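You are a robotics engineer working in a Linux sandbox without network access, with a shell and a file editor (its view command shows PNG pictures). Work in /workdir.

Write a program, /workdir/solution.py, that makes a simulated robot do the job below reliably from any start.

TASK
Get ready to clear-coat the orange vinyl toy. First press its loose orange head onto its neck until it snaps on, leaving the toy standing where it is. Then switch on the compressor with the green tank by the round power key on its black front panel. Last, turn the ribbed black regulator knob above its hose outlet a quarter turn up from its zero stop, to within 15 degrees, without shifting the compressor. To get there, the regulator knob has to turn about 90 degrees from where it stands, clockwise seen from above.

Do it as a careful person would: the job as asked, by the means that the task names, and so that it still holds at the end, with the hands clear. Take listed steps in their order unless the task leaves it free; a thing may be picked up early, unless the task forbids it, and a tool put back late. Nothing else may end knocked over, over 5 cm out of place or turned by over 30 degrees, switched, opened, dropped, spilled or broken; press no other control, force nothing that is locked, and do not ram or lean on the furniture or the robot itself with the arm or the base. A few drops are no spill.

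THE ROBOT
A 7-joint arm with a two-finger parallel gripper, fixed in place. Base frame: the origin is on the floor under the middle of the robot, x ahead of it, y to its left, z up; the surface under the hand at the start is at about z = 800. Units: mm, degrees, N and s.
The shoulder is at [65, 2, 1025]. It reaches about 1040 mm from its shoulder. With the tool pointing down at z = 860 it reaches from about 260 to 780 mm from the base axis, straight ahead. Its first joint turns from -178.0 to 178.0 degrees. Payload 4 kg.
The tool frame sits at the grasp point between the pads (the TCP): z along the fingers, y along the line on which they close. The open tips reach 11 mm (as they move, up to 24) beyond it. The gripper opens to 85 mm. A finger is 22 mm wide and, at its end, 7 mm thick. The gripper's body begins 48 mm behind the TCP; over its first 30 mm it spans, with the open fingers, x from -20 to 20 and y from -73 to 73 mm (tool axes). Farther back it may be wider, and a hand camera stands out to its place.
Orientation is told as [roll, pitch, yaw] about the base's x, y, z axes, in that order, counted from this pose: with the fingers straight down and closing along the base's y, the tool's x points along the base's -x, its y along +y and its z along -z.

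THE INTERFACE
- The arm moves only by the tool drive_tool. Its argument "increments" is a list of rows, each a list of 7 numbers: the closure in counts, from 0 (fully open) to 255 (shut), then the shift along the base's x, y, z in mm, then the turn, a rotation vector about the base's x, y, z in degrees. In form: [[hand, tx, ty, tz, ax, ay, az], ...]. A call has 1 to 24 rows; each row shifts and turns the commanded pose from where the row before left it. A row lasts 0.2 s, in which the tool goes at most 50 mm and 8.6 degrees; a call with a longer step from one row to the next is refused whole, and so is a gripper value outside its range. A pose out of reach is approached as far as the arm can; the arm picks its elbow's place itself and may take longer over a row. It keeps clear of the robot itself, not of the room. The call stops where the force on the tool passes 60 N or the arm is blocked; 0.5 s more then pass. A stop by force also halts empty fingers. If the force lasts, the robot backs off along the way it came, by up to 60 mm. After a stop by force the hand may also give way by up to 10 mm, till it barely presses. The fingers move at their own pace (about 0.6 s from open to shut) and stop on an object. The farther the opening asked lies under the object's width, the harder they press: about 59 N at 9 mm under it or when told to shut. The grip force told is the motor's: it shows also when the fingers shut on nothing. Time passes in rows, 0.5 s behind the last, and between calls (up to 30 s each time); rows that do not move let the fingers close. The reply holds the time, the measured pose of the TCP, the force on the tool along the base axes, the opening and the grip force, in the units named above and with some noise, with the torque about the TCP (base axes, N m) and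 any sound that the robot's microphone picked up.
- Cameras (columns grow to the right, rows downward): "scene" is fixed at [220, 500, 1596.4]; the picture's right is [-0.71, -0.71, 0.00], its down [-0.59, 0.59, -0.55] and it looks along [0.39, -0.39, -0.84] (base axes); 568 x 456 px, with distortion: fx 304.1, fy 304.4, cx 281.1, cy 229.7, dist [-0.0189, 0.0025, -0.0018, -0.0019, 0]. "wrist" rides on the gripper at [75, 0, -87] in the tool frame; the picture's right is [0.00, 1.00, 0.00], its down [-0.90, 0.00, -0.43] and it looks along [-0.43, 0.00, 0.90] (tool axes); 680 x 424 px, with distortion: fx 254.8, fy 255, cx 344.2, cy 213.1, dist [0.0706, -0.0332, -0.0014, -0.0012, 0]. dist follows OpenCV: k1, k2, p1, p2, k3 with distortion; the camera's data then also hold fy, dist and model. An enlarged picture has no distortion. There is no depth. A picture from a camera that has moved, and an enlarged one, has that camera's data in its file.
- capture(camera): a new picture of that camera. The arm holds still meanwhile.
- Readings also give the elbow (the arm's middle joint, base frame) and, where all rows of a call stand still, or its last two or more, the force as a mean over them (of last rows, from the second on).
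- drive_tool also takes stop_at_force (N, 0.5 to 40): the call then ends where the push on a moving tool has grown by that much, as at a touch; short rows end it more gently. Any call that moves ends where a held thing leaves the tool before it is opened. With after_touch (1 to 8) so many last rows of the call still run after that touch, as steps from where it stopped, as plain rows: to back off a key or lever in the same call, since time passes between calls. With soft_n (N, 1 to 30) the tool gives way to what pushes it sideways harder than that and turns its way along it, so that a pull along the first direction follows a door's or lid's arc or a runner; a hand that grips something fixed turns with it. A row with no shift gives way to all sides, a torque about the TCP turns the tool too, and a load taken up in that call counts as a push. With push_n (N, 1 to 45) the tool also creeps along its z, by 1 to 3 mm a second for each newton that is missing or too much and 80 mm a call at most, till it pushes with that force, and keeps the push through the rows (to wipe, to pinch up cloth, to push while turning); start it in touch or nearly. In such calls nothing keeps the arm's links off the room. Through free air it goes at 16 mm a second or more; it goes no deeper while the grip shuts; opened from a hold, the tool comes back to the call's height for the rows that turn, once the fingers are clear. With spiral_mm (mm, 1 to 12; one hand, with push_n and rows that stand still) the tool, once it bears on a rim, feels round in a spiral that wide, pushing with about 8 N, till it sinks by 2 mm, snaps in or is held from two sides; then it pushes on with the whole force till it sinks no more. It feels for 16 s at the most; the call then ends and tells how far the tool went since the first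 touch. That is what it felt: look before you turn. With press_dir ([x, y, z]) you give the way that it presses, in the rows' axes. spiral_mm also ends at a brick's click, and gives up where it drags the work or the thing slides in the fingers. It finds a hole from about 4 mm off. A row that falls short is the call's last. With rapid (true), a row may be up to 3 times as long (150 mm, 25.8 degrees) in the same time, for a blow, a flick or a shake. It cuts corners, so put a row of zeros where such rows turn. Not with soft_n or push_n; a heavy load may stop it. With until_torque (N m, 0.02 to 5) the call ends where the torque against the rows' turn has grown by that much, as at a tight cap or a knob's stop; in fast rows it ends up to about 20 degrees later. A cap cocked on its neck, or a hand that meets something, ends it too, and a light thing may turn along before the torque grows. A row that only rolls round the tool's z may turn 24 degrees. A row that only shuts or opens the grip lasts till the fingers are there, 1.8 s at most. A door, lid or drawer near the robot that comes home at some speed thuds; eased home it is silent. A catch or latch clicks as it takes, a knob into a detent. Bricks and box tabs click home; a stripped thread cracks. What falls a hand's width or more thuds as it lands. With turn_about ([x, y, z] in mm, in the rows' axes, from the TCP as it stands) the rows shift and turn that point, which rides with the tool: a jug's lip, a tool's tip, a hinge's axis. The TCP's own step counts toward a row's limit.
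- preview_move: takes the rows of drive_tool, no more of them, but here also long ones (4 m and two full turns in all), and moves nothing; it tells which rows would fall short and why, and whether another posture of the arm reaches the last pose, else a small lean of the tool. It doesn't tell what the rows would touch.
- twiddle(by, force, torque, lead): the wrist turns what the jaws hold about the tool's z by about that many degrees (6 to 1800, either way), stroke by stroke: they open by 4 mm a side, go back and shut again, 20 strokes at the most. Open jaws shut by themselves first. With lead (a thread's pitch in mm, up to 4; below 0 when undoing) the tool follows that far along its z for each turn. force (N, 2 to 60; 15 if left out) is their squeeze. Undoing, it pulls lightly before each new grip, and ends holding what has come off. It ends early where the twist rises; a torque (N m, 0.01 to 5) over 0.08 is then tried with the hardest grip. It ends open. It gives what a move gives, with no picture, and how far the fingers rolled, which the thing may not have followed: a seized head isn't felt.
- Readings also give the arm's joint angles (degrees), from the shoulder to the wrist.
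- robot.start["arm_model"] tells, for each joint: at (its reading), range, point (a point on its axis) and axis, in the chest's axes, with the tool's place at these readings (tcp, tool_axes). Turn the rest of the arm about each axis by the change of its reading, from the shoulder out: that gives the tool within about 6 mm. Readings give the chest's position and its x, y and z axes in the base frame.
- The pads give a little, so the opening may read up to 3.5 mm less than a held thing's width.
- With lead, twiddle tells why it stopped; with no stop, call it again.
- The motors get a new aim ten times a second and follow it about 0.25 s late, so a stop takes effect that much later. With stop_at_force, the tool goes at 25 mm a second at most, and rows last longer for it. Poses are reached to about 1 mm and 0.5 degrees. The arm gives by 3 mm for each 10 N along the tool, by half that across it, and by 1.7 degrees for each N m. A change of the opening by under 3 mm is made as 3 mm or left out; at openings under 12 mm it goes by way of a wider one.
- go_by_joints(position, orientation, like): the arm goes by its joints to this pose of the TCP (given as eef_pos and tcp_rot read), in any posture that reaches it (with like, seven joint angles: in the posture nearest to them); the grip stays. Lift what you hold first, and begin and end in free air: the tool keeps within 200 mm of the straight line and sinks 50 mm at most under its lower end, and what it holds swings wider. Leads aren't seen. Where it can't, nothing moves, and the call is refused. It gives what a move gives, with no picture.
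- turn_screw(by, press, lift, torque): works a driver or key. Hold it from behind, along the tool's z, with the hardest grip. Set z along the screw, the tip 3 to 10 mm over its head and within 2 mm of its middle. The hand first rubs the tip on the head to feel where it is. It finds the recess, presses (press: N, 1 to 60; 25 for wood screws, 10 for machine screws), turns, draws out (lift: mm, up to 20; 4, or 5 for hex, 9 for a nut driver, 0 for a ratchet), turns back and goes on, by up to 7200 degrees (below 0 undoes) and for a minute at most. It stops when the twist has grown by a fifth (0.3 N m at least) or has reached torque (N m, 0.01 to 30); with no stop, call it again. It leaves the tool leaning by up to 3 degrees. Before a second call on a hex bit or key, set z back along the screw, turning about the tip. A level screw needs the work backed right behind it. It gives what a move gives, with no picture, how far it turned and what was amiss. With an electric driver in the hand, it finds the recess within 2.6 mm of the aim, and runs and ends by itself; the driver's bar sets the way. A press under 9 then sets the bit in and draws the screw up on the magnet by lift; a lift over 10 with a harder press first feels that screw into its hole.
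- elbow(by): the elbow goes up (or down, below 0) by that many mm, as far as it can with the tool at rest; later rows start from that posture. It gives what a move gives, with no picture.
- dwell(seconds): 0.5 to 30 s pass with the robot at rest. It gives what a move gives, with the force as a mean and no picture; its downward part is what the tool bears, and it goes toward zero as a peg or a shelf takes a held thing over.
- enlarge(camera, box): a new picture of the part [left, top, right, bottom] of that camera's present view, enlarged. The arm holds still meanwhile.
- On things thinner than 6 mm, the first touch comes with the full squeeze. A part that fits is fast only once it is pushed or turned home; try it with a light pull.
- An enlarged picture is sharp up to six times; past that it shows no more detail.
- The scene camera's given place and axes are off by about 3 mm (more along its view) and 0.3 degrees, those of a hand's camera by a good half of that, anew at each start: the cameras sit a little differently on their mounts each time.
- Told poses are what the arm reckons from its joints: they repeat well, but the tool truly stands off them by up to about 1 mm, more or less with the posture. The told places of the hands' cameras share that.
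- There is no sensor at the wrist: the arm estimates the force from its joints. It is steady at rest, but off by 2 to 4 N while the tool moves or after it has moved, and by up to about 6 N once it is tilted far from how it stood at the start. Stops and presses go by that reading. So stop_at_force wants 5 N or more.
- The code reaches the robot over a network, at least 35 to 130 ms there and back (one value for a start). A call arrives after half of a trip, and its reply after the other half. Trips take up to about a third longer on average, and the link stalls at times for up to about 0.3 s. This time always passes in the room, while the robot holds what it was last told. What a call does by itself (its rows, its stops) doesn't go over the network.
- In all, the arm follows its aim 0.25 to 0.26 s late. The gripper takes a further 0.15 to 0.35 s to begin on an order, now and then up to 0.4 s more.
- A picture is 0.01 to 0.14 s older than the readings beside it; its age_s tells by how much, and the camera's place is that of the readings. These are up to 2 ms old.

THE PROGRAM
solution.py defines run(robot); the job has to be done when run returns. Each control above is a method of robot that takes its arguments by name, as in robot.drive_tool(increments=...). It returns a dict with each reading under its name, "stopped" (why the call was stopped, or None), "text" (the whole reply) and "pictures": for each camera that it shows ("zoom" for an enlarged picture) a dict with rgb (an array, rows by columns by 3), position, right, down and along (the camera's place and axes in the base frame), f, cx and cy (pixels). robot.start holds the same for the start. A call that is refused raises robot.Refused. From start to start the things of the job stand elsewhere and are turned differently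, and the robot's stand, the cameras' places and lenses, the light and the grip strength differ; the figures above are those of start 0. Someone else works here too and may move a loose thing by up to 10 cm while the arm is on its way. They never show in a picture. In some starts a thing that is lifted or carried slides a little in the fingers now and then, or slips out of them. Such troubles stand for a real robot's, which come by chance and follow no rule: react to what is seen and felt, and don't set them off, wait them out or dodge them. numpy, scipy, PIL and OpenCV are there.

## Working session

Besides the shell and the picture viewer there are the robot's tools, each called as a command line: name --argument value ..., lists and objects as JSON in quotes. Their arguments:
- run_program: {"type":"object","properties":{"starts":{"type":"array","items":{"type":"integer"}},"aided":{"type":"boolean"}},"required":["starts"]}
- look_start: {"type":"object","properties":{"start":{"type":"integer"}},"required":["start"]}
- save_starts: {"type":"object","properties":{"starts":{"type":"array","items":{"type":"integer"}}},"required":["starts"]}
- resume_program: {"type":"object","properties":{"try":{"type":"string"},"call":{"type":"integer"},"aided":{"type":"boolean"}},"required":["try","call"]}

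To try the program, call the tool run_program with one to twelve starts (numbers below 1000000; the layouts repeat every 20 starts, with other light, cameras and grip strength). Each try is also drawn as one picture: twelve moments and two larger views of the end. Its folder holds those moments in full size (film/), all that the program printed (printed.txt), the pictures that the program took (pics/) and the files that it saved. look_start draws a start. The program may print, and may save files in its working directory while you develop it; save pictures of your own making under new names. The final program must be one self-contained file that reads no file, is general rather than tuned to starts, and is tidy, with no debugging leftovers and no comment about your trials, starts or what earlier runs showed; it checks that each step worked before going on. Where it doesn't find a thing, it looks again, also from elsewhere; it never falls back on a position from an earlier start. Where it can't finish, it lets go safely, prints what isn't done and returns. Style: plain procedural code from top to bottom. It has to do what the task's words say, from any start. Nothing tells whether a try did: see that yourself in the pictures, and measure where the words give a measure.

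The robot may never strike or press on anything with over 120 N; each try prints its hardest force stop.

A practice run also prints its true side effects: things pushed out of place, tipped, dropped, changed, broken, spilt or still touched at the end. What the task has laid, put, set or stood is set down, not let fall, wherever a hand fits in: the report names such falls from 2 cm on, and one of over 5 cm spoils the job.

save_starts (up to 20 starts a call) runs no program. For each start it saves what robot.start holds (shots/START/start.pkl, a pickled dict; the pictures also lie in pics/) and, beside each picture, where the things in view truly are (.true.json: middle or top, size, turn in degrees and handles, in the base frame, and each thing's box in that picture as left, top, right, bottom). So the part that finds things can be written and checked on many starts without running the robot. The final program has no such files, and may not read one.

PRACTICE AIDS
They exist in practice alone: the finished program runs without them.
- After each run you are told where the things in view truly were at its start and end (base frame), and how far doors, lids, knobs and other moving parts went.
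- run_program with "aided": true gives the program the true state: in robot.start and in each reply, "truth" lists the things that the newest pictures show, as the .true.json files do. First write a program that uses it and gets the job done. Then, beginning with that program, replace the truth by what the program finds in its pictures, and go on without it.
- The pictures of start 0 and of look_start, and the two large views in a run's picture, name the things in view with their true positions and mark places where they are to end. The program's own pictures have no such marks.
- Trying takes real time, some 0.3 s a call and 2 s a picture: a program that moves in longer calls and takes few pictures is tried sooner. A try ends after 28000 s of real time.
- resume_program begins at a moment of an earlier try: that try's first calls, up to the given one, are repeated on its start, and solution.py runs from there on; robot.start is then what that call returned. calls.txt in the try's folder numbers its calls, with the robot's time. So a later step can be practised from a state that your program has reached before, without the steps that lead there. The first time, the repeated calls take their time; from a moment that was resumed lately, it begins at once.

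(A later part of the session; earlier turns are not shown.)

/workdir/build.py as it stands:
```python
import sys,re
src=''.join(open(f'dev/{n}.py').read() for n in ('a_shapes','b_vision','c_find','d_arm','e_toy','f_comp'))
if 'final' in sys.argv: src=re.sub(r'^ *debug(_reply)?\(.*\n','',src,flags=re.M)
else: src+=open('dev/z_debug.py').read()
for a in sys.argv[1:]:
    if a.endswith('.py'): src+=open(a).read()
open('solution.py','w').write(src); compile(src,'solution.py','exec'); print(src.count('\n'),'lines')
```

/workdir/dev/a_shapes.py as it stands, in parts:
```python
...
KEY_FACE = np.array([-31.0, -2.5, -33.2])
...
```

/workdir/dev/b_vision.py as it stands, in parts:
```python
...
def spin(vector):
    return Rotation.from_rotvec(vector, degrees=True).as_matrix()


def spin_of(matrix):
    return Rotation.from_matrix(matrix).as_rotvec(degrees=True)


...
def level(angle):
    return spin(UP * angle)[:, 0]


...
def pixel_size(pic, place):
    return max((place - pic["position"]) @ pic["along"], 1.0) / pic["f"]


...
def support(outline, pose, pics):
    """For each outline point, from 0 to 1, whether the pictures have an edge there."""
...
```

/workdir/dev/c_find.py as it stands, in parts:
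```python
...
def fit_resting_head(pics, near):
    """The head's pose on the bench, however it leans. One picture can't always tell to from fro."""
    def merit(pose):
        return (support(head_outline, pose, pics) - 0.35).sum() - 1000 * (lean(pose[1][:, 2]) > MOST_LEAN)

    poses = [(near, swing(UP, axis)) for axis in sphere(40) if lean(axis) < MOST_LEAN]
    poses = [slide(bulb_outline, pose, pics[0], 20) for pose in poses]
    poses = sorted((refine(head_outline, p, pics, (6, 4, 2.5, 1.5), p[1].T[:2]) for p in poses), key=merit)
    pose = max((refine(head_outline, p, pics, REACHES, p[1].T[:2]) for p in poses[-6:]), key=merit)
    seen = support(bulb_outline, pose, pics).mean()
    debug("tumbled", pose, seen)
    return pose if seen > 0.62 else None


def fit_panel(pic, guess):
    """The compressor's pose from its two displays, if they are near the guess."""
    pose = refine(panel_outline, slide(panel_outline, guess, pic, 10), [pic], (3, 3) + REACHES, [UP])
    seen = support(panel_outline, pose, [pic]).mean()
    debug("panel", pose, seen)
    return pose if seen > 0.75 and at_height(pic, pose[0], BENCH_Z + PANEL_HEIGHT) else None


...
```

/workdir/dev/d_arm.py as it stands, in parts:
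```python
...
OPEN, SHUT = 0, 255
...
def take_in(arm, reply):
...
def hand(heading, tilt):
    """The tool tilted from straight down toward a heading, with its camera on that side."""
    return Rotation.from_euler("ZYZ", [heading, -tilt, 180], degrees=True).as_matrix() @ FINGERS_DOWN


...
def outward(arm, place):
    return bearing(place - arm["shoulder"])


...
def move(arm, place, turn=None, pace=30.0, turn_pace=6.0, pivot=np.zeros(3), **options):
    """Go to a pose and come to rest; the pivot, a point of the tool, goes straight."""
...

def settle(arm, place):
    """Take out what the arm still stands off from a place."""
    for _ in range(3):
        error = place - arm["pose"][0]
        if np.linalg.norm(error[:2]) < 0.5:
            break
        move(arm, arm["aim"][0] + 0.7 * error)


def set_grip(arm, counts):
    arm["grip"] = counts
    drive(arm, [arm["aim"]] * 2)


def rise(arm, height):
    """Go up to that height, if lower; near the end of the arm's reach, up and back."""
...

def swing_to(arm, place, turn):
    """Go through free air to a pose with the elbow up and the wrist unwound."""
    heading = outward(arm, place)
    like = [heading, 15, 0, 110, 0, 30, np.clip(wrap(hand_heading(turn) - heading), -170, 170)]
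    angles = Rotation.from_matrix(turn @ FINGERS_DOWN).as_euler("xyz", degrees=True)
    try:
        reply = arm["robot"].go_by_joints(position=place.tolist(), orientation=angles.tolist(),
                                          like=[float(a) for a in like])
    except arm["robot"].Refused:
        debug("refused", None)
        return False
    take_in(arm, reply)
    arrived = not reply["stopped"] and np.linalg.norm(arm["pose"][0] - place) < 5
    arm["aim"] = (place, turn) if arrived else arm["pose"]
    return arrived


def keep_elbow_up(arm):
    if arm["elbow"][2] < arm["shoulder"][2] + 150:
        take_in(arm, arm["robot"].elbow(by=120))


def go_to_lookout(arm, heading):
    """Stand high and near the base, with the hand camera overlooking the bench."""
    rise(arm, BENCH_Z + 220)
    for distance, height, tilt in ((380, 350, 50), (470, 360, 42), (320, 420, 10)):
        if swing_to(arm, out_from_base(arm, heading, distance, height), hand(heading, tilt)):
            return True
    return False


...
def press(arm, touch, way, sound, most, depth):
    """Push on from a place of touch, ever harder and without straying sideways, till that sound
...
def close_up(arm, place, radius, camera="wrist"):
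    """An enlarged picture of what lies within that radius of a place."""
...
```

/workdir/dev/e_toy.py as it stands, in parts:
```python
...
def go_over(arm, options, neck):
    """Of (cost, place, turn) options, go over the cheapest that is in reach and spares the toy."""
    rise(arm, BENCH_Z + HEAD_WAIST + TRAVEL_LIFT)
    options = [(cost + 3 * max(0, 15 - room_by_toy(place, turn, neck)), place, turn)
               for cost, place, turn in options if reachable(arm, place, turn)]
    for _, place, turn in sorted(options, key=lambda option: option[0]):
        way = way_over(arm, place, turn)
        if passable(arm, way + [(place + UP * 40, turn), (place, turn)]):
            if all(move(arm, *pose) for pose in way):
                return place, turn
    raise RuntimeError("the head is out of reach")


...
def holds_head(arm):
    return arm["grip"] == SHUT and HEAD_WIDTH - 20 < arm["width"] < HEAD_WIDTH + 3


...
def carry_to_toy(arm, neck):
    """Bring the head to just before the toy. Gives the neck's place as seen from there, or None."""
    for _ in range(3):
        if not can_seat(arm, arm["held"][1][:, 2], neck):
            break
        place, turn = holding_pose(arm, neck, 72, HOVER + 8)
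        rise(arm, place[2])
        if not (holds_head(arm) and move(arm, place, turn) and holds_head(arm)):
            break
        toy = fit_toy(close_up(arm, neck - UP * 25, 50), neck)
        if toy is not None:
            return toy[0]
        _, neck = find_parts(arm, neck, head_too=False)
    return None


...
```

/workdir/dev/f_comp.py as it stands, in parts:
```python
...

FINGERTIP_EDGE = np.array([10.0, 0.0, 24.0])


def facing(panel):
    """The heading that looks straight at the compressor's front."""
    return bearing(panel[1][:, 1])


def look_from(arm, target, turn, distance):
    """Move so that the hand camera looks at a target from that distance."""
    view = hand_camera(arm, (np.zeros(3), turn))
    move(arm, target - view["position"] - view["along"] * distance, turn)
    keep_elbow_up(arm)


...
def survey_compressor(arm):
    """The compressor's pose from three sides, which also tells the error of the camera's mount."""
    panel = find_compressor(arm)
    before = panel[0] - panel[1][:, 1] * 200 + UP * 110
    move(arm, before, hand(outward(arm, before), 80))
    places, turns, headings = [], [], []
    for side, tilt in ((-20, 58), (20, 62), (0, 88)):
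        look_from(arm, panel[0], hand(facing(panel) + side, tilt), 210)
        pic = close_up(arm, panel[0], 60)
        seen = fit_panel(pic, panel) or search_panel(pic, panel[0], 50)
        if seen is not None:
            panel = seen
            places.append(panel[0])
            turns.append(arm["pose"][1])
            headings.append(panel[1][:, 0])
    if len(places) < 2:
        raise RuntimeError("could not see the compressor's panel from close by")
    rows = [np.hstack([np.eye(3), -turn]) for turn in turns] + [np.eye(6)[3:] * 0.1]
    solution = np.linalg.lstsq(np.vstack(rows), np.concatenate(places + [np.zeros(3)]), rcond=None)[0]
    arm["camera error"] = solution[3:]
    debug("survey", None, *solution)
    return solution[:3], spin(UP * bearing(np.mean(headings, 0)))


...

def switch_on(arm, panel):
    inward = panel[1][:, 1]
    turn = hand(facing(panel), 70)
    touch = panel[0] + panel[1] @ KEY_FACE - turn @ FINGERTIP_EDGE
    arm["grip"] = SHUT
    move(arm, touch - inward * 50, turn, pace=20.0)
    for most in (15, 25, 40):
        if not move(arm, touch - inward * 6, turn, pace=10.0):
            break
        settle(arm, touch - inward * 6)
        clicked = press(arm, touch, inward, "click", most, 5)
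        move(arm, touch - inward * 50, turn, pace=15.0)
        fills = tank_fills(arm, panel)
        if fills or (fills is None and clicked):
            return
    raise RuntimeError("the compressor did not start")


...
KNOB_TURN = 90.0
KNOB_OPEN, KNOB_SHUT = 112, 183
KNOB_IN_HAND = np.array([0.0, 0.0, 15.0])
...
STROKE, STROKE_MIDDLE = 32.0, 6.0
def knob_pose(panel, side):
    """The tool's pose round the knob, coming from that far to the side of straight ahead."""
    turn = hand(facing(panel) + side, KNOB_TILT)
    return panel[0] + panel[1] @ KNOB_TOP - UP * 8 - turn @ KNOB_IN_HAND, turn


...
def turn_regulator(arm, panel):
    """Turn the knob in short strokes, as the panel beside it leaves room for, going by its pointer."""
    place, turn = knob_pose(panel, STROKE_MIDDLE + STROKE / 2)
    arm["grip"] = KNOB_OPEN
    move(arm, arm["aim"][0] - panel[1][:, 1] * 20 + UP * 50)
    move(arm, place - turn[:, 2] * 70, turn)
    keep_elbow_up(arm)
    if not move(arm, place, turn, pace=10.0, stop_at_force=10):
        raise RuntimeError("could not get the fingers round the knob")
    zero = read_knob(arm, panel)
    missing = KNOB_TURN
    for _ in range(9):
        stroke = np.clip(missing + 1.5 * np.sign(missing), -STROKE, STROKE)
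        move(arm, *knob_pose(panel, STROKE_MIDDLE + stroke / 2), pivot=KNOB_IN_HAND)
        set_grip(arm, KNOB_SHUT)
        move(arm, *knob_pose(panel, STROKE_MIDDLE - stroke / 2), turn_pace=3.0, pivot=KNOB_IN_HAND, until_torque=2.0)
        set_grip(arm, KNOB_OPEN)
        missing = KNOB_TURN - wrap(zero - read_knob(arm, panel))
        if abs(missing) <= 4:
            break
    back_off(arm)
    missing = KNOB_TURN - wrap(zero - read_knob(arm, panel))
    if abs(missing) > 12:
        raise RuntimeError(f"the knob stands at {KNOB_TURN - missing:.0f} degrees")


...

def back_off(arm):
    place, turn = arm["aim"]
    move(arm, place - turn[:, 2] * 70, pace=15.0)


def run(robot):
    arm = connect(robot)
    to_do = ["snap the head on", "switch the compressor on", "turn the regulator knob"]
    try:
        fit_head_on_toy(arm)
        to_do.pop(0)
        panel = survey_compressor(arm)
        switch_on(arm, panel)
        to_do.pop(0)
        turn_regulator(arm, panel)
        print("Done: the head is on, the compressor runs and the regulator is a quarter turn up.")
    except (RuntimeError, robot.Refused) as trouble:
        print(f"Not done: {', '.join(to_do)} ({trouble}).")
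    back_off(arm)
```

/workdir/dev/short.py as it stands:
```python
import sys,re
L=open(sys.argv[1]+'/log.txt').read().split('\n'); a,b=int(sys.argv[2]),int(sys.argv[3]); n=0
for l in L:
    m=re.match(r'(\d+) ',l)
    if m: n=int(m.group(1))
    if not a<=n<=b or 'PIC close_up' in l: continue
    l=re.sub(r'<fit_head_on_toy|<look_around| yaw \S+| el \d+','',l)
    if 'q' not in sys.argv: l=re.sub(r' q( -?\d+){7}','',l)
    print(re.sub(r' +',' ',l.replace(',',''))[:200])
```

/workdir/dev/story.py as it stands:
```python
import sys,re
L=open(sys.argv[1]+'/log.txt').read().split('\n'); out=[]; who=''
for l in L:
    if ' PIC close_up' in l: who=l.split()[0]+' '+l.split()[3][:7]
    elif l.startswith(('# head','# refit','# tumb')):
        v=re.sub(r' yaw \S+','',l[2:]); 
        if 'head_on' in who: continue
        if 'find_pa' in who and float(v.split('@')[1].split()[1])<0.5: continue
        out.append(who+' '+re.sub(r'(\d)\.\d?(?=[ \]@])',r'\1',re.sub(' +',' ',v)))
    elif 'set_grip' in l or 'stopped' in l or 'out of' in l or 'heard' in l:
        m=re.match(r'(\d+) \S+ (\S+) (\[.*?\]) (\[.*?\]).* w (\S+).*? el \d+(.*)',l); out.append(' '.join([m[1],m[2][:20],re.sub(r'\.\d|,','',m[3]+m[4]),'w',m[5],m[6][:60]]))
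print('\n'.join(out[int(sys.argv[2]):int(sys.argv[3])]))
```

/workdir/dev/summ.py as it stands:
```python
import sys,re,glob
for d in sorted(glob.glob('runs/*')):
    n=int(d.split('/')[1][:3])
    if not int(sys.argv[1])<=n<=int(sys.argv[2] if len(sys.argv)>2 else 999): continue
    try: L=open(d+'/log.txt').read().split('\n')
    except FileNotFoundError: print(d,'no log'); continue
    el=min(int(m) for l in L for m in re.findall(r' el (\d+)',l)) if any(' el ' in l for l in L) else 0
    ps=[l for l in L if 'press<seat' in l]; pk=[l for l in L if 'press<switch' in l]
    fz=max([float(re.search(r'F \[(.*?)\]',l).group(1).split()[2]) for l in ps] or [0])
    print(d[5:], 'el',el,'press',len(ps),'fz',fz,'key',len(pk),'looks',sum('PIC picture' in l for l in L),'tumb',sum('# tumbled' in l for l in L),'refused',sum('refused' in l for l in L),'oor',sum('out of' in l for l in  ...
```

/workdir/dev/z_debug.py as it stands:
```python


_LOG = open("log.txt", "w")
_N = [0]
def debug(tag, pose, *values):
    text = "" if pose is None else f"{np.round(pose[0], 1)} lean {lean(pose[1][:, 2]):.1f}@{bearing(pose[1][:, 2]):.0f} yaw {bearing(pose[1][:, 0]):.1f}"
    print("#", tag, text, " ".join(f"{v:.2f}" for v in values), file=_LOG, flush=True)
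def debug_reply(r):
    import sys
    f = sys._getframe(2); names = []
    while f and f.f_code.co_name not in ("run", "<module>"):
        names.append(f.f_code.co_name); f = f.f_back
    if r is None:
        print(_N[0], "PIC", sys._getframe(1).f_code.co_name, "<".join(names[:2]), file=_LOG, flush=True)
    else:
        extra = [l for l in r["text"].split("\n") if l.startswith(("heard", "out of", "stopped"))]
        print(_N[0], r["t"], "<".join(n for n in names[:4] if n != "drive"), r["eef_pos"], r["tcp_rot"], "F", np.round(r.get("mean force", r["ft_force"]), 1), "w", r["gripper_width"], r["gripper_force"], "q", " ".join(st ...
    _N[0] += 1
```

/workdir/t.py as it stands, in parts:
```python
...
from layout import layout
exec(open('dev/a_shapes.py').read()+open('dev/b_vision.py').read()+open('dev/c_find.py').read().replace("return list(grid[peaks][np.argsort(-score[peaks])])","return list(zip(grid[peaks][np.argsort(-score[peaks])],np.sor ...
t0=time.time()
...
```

```bash
cd /workdir && for s in 118 119 125 132; do echo == $s; python3 dev/story.py runs/019_start$s 7 200 | grep -v -E "refit|find_pa|carry_to|stopped in row" | awk '!/inspect head/ || /lean 0@/' | tail -9 | cut -c1-100; done; python3 dev/summ.py 19; python3 dev/short.py runs/019_start132 78 92 | grep press | cut -c1-110
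```

```text
== 118
60 inspect tumbled [338 219 820] lean 128@81 0.79
71 set_grip<pick_up_hea [338 218 827][0 -45 -101] w 57.6  
79 set_grip<release_hea [483 176 821][0 60 157] w 85.2  
90 inspect head [476 177 818] lean 0@141 0.97 0.70
97 set_grip<pick_up_hea [476 176 824][0 30 -157] w 59.2  
101 see_hel head [537 123 901] lean 0@157 0.93 0.87
103 see_hel head [606 141 891] lean 0@-154 0.92 0.75
109 press<seat_head<moun [605 139 886][0 29 -165] w 59.2  ['heard: snap']
111 set_grip<release_hea [605 139 886][0 29 -165] w 85.2  
== 119
74 set_grip<pick_up_hea [322 142 827][0 -44 -32] w 56.2  
82 set_grip<release_hea [488 133 826][-0 60 151] w 84.7  
93 inspect tumbled [492 131 821] lean 139@-169 0.95
97 inspect tumbled [495 132 823] lean 36@12 0.66
104 set_grip<pick_up_hea [494 132 829][0 -7 -163] w 58.1  
108 see_hel head [659 232 903 ] lean 0@-85 0.89 0.82
111 see_hel head [726 256 896] lean 0@-126 0.87 0.78
116 press<seat_head<moun [721 255 890][4 29 -156] w 58.1  ['heard: snap']
118 set_grip<release_hea [721 255 890][4 29 -156] w 85.1  
== 125
31 inspect tumbled [422 154 820] lean 36@-112 0.66
42 set_grip<pick_up_hea [422 151 828][0 60 -106] w 58.8  
47 set_grip<release_hea [416 170 889][0 -25 -40] w 85.1  
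58 inspect head [464 132 819] lean 0@-85 0.98 0.69
65 set_grip<pick_up_hea [464 131 824][0 30 -161] w 58.8  
69 see_hel head [520 135 901] lean 0@-79 0.93 0.81
74 see_hel head [589 156 892] lean 0@-119 0.92 0.81
80 press<seat_head<moun [587 154 886][0 29 -163] w 58.8  ['heard: snap']
82 set_grip<release_hea [587 154 886][0 29 -163] w 85.1  
== 132
36 set_grip<pick_up_hea [422 -184 825][-0 29 132] w 57.1  
41 set_grip<release_hea [421 -163 889][0 -25 150] w 85.2  
52 inspect tumbled [ 344 -145 824] lean 36@-177 0.92
56 inspect tumbled [ 344 -145 824 ] lean 37@-178 0.94
67 set_grip<pick_up_hea [343 -146 830][0 -7 3] w 57.1  
72 see_hel head [ 618 -380 903] lean 0@-114 0.91 0.81
75 see_hel head [ 677 -419 895] lean 0@67 0.91 0.82
80 press<seat_head<moun [672 -415 889][1 30 146] w 57.1  ['heard: snap']
82 set_grip<release_hea [672 -415 889][1 30 146] w 85.2  
019_start118 el 1112 press 7 fz 12.6 key 0 looks 5 tumb 7 refused 0 oor 0 stops 0 ptr [] heard ['snap']
019_start119 el 1261 press 6 fz 13.4 key 0 looks 6 tumb 13 refused 0 oor 0 stops 0 ptr [] heard ['snap']
019_start125 el 909 press 7 fz 11.9 key 0 looks 3 tumb 5 refused 0 oor 0 stops 0 ptr [] heard ['snap']
019_start132 el 1269 press 6 fz 11.2 key 0 looks 5 tumb 7 refused 3 oor 0 stops 0 ptr [] heard ['snap']
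78 132.1 press<seat_head<mount_head [672.5 -416.1 890.4] [1.0 30.3 146.1] F [ 1. -1.3 5.4] w 57.1 48.9 
79 133.7 press<seat_head<mount_head [672.4 -415.7 890.4] [0.9 30.1 146.1] F [ 0.2 -1.8 7.9] w 57.1 48.5 
80 135.3 press<seat_head<mount_head [672.3 -415.7 889.4] [1.0 30.1 146.3] F [ 1.2 -1.3 11.2] w 57.1 48.4 ['hea
81 137.3 move<press<seat_head [671.5 -415.2 889.6] [1.0 30.1 146.4] F [-0.5 0.1 0.3] w 57.1 49.1 
```

```bash
cd /workdir && grep -E " el (9|10)[0-9][0-9] " runs/019_start125/log.txt | cut -c1-160 | head -3; python3 - <<'E'
p='dev/c_find.py'; s=open(p).read()
s=s.replace('''    seen = support(bulb_outline, pose, pics).mean()
    debug("tumbled"''','''    seen = max(support(bulb_outline, pose, [pic]).mean() for pic in pics)
    debug("tumbled"''')
open(p,'w').write(s)
p='dev/e_toy.py'; s=open(p).read()
s=s.replace('''            if all(move(arm, *pose) for pose in way):
''','''            if all(travel(arm, *pose) for pose in way):
''')
s=s.replace("holds_head(arm) and move(arm, place, turn) and holds_head(arm)","holds_head(arm) and travel(arm, place, turn, pace=15.0) and holds_head(arm)")
open(p,'w').write(s)
p='dev/d_arm.py'; s=open(p).read()
a=s.index('def keep_elbow_up'); b=s.index('def go_to_lookout')
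s=s[:a]+s[b:]
s=s.replace('''def settle(''','''def travel(arm, place, turn, pace=30.0):
    """Move through free air in stages of turn, lifting the elbow where it has sunk."""
    from_place, from_turn = arm["aim"]
    twist = spin_of(turn @ from_turn.T)
    for part in np.linspace(0, 1, int(np.linalg.norm(twist) / 35) + 2)[1:]:
        if not move(arm, from_place + (place - from_place) * part, spin(twist * part) @ from_turn, pace):
            return False
        if arm["elbow"][2] < arm["shoulder"][2] + 150:
            take_in(arm, arm["robot"].elbow(by=120))
    return True


def settle(''')
open(p,'w').write(s)
p='dev/f_comp.py'; s=open(p).read()
s=s.replace('''    move(arm, target - view["position"] - view["along"] * distance, turn)
    keep_elbow_up(arm)
''','''    travel(arm, target - view["position"] - view["along"] * distance, turn)
''').replace('''    move(arm, place - turn[:, 2] * 70, turn)
    keep_elbow_up(arm)
''','''    travel(arm, place - turn[:, 2] * 70, turn)
''').replace("    move(arm, before, hand(outward(arm, before), 80))","    travel(arm, before, hand(outward(arm, before), 80))")
open(p,'w').write(s)
E
cat > dev/t_moved.py <<'E'

_find = find_parts
_once = []
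def find_parts(arm, near, head_too=True):
    h, n = _find(arm, near, head_too)
    if len(_once) < 2:
        rng = np.random.default_rng(int(abs(n[0] * 10)))
        if not _once: h = h + level(rng.uniform(0, 360)) * rng.uniform(15, 90)
        n = n + level(rng.uniform(0, 360)) * rng.uniform(25, 90)
        _once.append(1)
    return h, n
E
python3 build.py dev/t_moved.py
```

```text
36 67.0 move<<genexpr><go_over [422.0, 152.7, 915.9] [0.5, 60.1, -106.4] F [-2.2 -1.1 -1.4] w 85.1 0.2 q -64 95 -103 132 78 44 8 el 988 
38 69.7 move<pick_up_head<fit_head_on_toy [421.8, 152.3, 873.0] [0.5, 60.0, -106.3] F [-2.6 -1.6 -3.1] w 85.1 0.0 q -65 101 -97 132 84 43 10 el 950 
40 72.6 move<pick_up_head<fit_head_on_toy [422.1, 152.0, 828.4] [0.5, 60.0, -106.3] F [-1.8 -2.  -1.3] w 85.1 0.0 q -67 106 -91 132 89 43 14 el 909 
1140 lines
```

run_program --starts '[129,126,123]'

```text
start 129: the program ran to its end; ended at 150 s after 97 calls; force stops 0; side effects: none; picture: runs/020_start129/film.png
truly, at the start (base frame, mm): orange vinyl toy middle [630.0, 208.0, 831.0], turned -125.0 degrees; compressor power key middle [419.0, 636.0, 965.0], slid to -0.0 (shut 0.0, open 2.0); regulator knob middle [550.0, 641.0, 984.0], turned to 0.0 degrees (shut 0.0, open 280.0); spray trigger middle [500.0, 475.0, 897.0], slid to -0.0 (shut 0.0, open 3.0)
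truly, at the end (base frame, mm): orange vinyl toy middle [627.0, 206.0, 831.0], turned -125.0 degrees; compressor power key middle [419.0, 636.0, 965.0], slid to -0.0 (shut 0.0, open 2.0); regulator knob middle [550.0, 641.0, 984.0], turned to 88.6 degrees (shut 0.0, open 280.0); spray trigger middle [500.0, 475.0, 897.0], slid to -0.0 (shut 0.0, open 3.0); whole airbrush middle [500.0, 464.0, 877.0], turned 0.0 degrees; drain lever middle [492.0, 628.0, 850.0], turned to -0.0 degrees (shut 0.0, open 90.0); compressor middle [475.0, 691.0, 952.0], turned 0.0 degrees; airbrush stand middle [490.0, 475.0, 846.0], turned 0.0 degrees; air hose middle [502.0, 445.0, 813.0]; blue paint bottle cap middle [755.0, 615.0, 865.0], turned 0.0 degrees; blue paint bottle middle [755.0, 615.0, 834.0], turned 0.0 degrees; mixer pad middle [725.0, 730.0, 868.0], slid to -0.0 (shut 0.0, open 3.0); orange toy head middle [627.0, 206.0, 890.0], turned 3.0 degrees; red paint bottle cap middle [805.0, 645.0, 865.0], turned 0.0 degrees; yellow paint bottle middle [528.0, 776.0, 1314.0], turned 0.0 degrees; orange paint bottle middle [583.0, 776.0, 1314.0], turned 0.0 degrees
truly, parts that move: compressor power key slides from 0 (shut) to 2 (open) mm: -0 at the start, -0 to 1.5 on the way, -0 at the end; regulator knob turns from 0 (shut) to 280 (open) degrees: 0 at the start, 0 to 88.6 on the way, 88.6 at the end; spray trigger slides from 0 (shut) to 3 (open) mm: -0 at the start, -0 to -0 on the way, -0 at the end; drain lever turns from 0 (shut) to 90 (open) degrees: -0 at the start, -0 to -0 on the way, -0 at the end; mixer pad slides from 0 (shut) to 3 (open) mm: -0 at the start, -0 to -0 on the way, -0 at the end
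Done: the head is on, the compressor runs and the regulator is a quarter turn up.

start 126: the program ran to its end; ended at 240 s after 156 calls; force stops 0; side effects: none; picture: runs/020_start126/film.png
truly, at the start (base frame, mm): orange vinyl toy middle [704.0, 179.0, 831.0], turned 170.0 degrees; compressor power key middle [369.0, 636.0, 965.0], slid to -0.0 (shut 0.0, open 2.0); regulator knob middle [500.0, 641.0, 984.0], turned to 0.0 degrees (shut 0.0, open 280.0); whole airbrush middle [450.0, 464.0, 877.0], turned 0.0 degrees
truly, at the end (base frame, mm): orange vinyl toy middle [705.0, 180.0, 831.0], turned 167.0 degrees; compressor power key middle [369.0, 636.0, 965.0], slid to -0.0 (shut 0.0, open 2.0); regulator knob middle [500.0, 641.0, 984.0], turned to 90.3 degrees (shut 0.0, open 280.0); whole airbrush middle [450.0, 464.0, 877.0], turned 0.0 degrees; drain lever middle [442.0, 628.0, 850.0], turned to -0.0 degrees (shut 0.0, open 90.0); compressor middle [425.0, 691.0, 952.0], turned 0.0 degrees; airbrush stand middle [440.0, 475.0, 846.0], turned 0.0 degrees; air hose middle [452.0, 445.0, 813.0]; blue paint bottle cap middle [705.0, 615.0, 865.0], turned 0.0 degrees; blue paint bottle middle [705.0, 615.0, 834.0], turned 0.0 degrees; mixer pad middle [675.0, 730.0, 868.0], slid to -0.0 (shut 0.0, open 3.0); violet paint bottle middle [451.0, 776.0, 1314.0], turned 0.0 degrees; white paint bottle middle [506.0, 776.0, 1314.0], turned 0.0 degrees; red paint bottle cap middle [755.0, 645.0, 865.0], turned 0.0 degrees; orange paint bottle middle [396.0, 776.0, 1314.0], turned 0.0 degrees; paint mixer middle [675.0, 730.0, 830.0], turned 0.0 degrees
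truly, parts that move: compressor power key slides from 0 (shut) to 2 (open) mm: -0 at the start, -0 to 1.3 on the way, -0 at the end; regulator knob turns from 0 (shut) to 280 (open) degrees: 0 at the start, 0 to 90.3 on the way, 90.3 at the end; spray trigger slides from 0 (shut) to 3 (open) mm: -0 at the start, -0 to -0 on the way, -0 at the end; drain lever turns from 0 (shut) to 90 (open) degrees: -0 at the start, -0 to -0 on the way, -0 at the end; mixer pad slides from 0 (shut) to 3 (open) mm: -0 at the start, -0 to -0 on the way, -0 at the end
Done: the head is on, the compressor runs and the regulator is a quarter turn up.

start 123: the program ran to its end; ended at 151 s after 96 calls; force stops 0; side effects: none; picture: runs/020_start123/film.png
truly, at the start (base frame, mm): orange vinyl toy middle [633.0, 23.0, 831.0], turned 65.0 degrees; compressor power key middle [369.0, 536.0, 965.0], slid to -0.0 (shut 0.0, open 2.0); regulator knob middle [500.0, 541.0, 984.0], turned to 0.0 degrees (shut 0.0, open 280.0); orange toy head middle [490.0, 80.0, 828.0], turned 0.0 degrees
truly, at the end (base frame, mm): compressor power key middle [369.0, 536.0, 965.0], slid to -0.0 (shut 0.0, open 2.0); regulator knob middle [500.0, 541.0, 984.0], turned to 89.8 degrees (shut 0.0, open 280.0); spray trigger middle [450.0, 375.0, 897.0], slid to -0.0 (shut 0.0, open 3.0); whole airbrush middle [450.0, 364.0, 877.0], turned 0.0 degrees; drain lever middle [442.0, 528.0, 850.0], turned to -0.0 degrees (shut 0.0, open 90.0); compressor middle [425.0, 591.0, 952.0], turned 0.0 degrees; airbrush stand middle [440.0, 375.0, 846.0], turned 0.0 degrees; air hose middle [452.0, 345.0, 813.0]; blue paint bottle cap middle [705.0, 515.0, 865.0], turned 0.0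 degrees; blue paint bottle middle [705.0, 515.0, 834.0], turned 0.0 degrees; mixer pad middle [675.0, 630.0, 868.0], slid to -0.0 (shut 0.0, open 3.0); red paint bottle cap middle [755.0, 545.0, 865.0], turned 0.0 degrees; paint mixer middle [675.0, 630.0, 830.0], turned 0.0 degrees; red paint bottle middle [755.0, 545.0, 834.0], turned 0.0 degrees; green paint jar cap middle [814.0, 497.0, 872.0], turned 75.0 degrees; paint mixer plug middle [650.0, 768.0, 950.0], turned 0.0 degrees
truly, parts that move: compressor power key slides from 0 (shut) to 2 (open) mm: -0 at the start, -0 to 0.4 on the way, -0 at the end; regulator knob turns from 0 (shut) to 280 (open) degrees: 0 at the start, 0 to 89.8 on the way, 89.8 at the end; spray trigger slides from 0 (shut) to 3 (open) mm: -0 at the start, -0 to -0 on the way, -0 at the end; drain lever turns from 0 (shut) to 90 (open) degrees: -0 at the start, -0 to -0 on the way, -0 at the end; mixer pad slides from 0 (shut) to 3 (open) mm: -0 at the start, -0 to -0 on the way, -0 at the end
Done: the head is on, the compressor runs and the regulator is a quarter turn up.
```

```bash
cd /workdir && python3 dev/summ.py 20; python3 dev/short.py runs/020_start126 20 100 | grep -E "press|held|# toy|set_grip|# head" | sed -E 's/<(seat_head|mount_head)//g; s/^([0-9]+) [0-9.]+/\1/' | cut -c1-100 | head -42
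```

```text
020_start123 el 1280 press 7 fz 15.7 key 4 looks 4 tumb 3 refused 0 oor 1 stops 0 ptr [271, 244, 213, 180, 182] heard ['snap', 'click']
020_start126 el 1045 press 7 fz 13.2 key 3 looks 7 tumb 8 refused 0 oor 0 stops 2 ptr [271, 241, 209, 180, 180] heard ['thud', 'snap', 'click']
020_start129 el 1040 press 7 fz 16.0 key 3 looks 4 tumb 3 refused 0 oor 0 stops 0 ptr [272, 240, 207, 182, 182] heard ['snap', 'click']
# head [491.5 181.3 823.1] lean 0.4@-115 0.97 0.62
27 set_grip<pick_up_head [490.8 180.7 824.2] [0.0 29.8 -157.1] F [-2.3 0.2 1.1] w 58.4 56.0 
# toy [712. 186.3 857.4] lean 0.0@0 0.24 0.20
# toy [705.2 179.9 863. ] lean 0.0@0 0.77 0.56
35 move<travel<carry_to_toy [569.7 139.6 981.5] [0.3 36.1 -164.7] F [-1.9 -0.3 -0.7] w 2.9 0.4 ['hea
36 set_grip<release_head [570.0 140.0 981.3] [0.3 36.2 -164.6] F [-2.5 0.2 -2.6] w 85.1 0.0 
# head [743.3 169. 876.1] lean 2.6@-23 0.17 0.08
# head [731.2 174. 863.5] lean 3.2@12 0.16 0.05
# toy [707.4 180.9 863.7] lean 0.0@0 0.64 0.60
# head [659.1 158.5 817.3] lean 10.8@-9 0.33 0.21
58 set_grip<pick_up_head [661.5 161.2 826.8] [-0.1 -15.1 -154.9] F [-1.8 1.4 -1.9] w 56.8 56.1 
67 set_grip<release_head [543.8 153.1 830.4] [-0.1 60.0 167.3] F [-0.2 1. -1.1] w 85.1 0.0 
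# head [715.4 170. 884.3] lean 2.9@-23 0.17 0.03
# head [681.6 173.1 886.5] lean 16.6@-178 0.15 0.53
# toy [517.4 154.5 868.8] lean 0.0@0 0.28 0.13
# toy [707.3 180.9 863.6] lean 0.0@0 0.79 0.62
# head [523.9 151.6 823.3] lean 0.3@-109 0.96 0.71
85 set_grip<pick_up_head [522.8 151.4 825.1] [0.0 29.9 -162.1] F [-2. -0.9 -0.2] w 58.4 56.9 
# toy [707.5 181.2 863.3] lean 0.0@0 0.79 0.74
# head [639.2 162.5 901. ] lean 0.1@-167 0.90 0.80
# held [-0.3 -0.8 3.1] lean 150.3@0 68.30 18.78 -5.75
# head [707.4 181.2 894.5] lean 0.2@-159 0.89 0.84
# held [-0.2 -0.6 3.1] lean 150.4@0 0.15 0.06 0.81
92 move<press [706.5 180.4 888.5] [0.1 29.8 -164.4] F [ 0.9 1.9 -0.4] w 58.4 56.3 
93 press [706.6 180.4 888.3] [0.1 29.9 -164.5] F [1.5 1.8 1.8] w 58.4 56.5 
94 press [705.4 179.9 888.5] [-0.1 29.9 -164.5] F [ 1.9 -0.4 4.8] w 58.4 56.4 
95 press [705.6 179.9 888.4] [0.0 29.6 -164.4] F [-1.6 -0.2 8. ] w 58.4 57.0 
96 press [705.4 180.0 888.3] [0.3 29.6 -164.3] F [-0.4 0.4 10.2] w 58.4 57.1 
97 press [705.4 179.8 887.3] [0.0 29.5 -164.4] F [ 1.8 1.8 13.2] w 58.4 57.0 ['heard: snap']
98 move<press [705.0 179.7 887.3] [-0.1 29.4 -164.4] F [-0.2 1.1 0.9] w 58.4 56.6 
99 set_grip<release_head [705.8 179.7 887.0] [-0.1 29.4 -164.4] F [-1.4 1.3 0.1] w 85.1 0.0 
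```

```bash
cd /workdir && grep -h "out of" runs/020_start123/log.txt | cut -c1-330; grep -h -A1 -E " el (9|10)[0-9][0-9] " runs/020_start12[69]/log.txt | sed -E 's/ F \[.*\] w / /' | cut -c1-170 | head -9
```

```text
53 82.3 move<travel<survey_compressor [378.9, 322.9, 1121.5] [0.8, 73.4, -133.9] F [-1.2 -0.2  1.3] w 85.2 0.1 q 42 -7 -2 145 1 -31 -1 el 1442 ['out of reach, approached as far as the arm can: row 6 (row 6: joint 4 at its end (1 is at the shoulder); short by 15.0 mm and 4.0 degrees)']
114 180.0 move<travel<look_from [399.3, 535.8, 1018.2] [0.7, 88.2, -89.5] 85.1 0.1 q -9 88 -86 113 9 -14 79 el 1045 
115 183.1 travel<look_from<survey_compressor [399.1, 535.7, 1018.5] [2.6, 88.2, -87.5] 85.1 0.1 q -6 71 -68 113 54 -26 22 el 1160 
--
57 87.5 move<travel<look_from [477.5, 555.5, 1063.6] [0.4, 62.1, -69.9] 85.2 0.1 q 4 81 -107 64 50 60 42 el 1095 
58 90.0 travel<look_from<survey_compressor [477.5, 555.5, 1063.9] [0.4, 62.1, -69.8] 85.2 0.0 q 3 64 -74 64 5 50 67 el 1213 
--
60 92.4 move<travel<look_from [451.9, 531.5, 1020.6] [3.6, 87.9, -86.8] 85.2 0.0 q -11 88 -87 104 8 -4 80 el 1040 
61 96.2 travel<look_from<survey_compressor [451.4, 531.6, 1020.4] [3.8, 87.9, -86.5] 85.2 0.1 q -8 72 -68 104 75 -22 1 el 1159 
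--
```

```bash
cd /workdir && python3 - <<'E'
p='dev/b_vision.py'; s=open(p).read()
s=s.replace('@ pic["along"], 1.0) / pic["f"]','@ pic["along"], 50.0) / pic["f"]')
open(p,'w').write(s)
p='dev/f_comp.py'; s=open(p).read()
s=s.replace("hand(outward(arm, before), 80))","hand(outward(arm, before), 72))").replace("(0, 88))","(0, 84))")
s=s.replace('arm["camera error"] = solution[3:]','arm["camera error"] += solution[3:]')
a=s.index('def switch_on'); b=s.index('    for most in')
s=s[:a]+'''def key_pose(panel, gap):
    """The tool's pose with the shut fingertips that far before the power key."""
    turn = hand(facing(panel), KEY_TILT)
    return panel[0] + panel[1] @ (KEY_FACE - [0, gap, 0]) - turn @ FINGERTIP_EDGE, turn


def go_to_key(arm):
    """Stand before the power key. Gives the compressor's pose, once a look from there bears it out."""
    for _ in range(3):
        panel = survey_compressor(arm)
        arm["grip"] = SHUT
        travel(arm, *key_pose(panel, 50), pace=20.0)
        seen = fit_panel(close_up(arm, panel[0], 55), panel)
        if seen is not None and np.linalg.norm(seen[0] - panel[0]) < 4:
            return panel
        arm["grip"] = OPEN
        back_off(arm)
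    raise RuntimeError("could not line the fingers up with the power key")


def switch_on(arm, panel):
    """Press the key, harder at each try, till the tank's pressure is seen to rise."""
'''+s[b:]
s=s.replace('''        if not move(arm, touch - inward * 6, turn, pace=10.0):
            break
        settle(arm, touch - inward * 6)
        clicked = press(arm, touch, inward, "click", most, 5)
        move(arm, touch - inward * 50, turn, pace=15.0)
''','''        if not move(arm, *key_pose(panel, 6), pace=10.0):
            break
        settle(arm, key_pose(panel, 6)[0])
        clicked = press(arm, key_pose(panel, 0)[0], panel[1][:, 1], "click", most, 5)
        move(arm, *key_pose(panel, 50), pace=15.0)
''')
s=s.replace("FINGERTIP_EDGE = np.array([10.0, 0.0, 24.0])\n","FINGERTIP_EDGE = np.array([10.0, 0.0, 24.0])\nKEY_TILT = 70.0\n")
s=s.replace('''    missing = KNOB_TURN
    for _ in range(9):
''','''    missing = KNOB_TURN
    for grip in [KNOB_SHUT] * 4 + [SHUT] * 6:
''').replace("        set_grip(arm, KNOB_SHUT)\n","        set_grip(arm, grip)\n")
s=s.replace('''        move(arm, *knob_pose(panel, STROKE_MIDDLE - stroke / 2), turn_pace=3.0, pivot=KNOB_IN_HAND, until_torque=2.0)
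        set_grip(arm, KNOB_OPEN)
''','''        try:
            move(arm, *knob_pose(panel, STROKE_MIDDLE - stroke / 2), turn_pace=3.0, pivot=KNOB_IN_HAND,
                 until_torque=2.0)
        finally:
            set_grip(arm, KNOB_OPEN)
''')
a=s.index('def back_off'); b=s.index('def run')
back=s[a:b]; s=s[:a]+s[b:]
s=s.replace("        panel = survey_compressor(arm)\n        switch_on","        panel = go_to_key(arm)\n        switch_on")
open(p,'w').write(s)
p='dev/d_arm.py'; s=open(p).read()
s=s.replace("def swing_to(",back+"def swing_to(")
open(p,'w').write(s)
E
python3 build.py
```

```text
1149 lines
```

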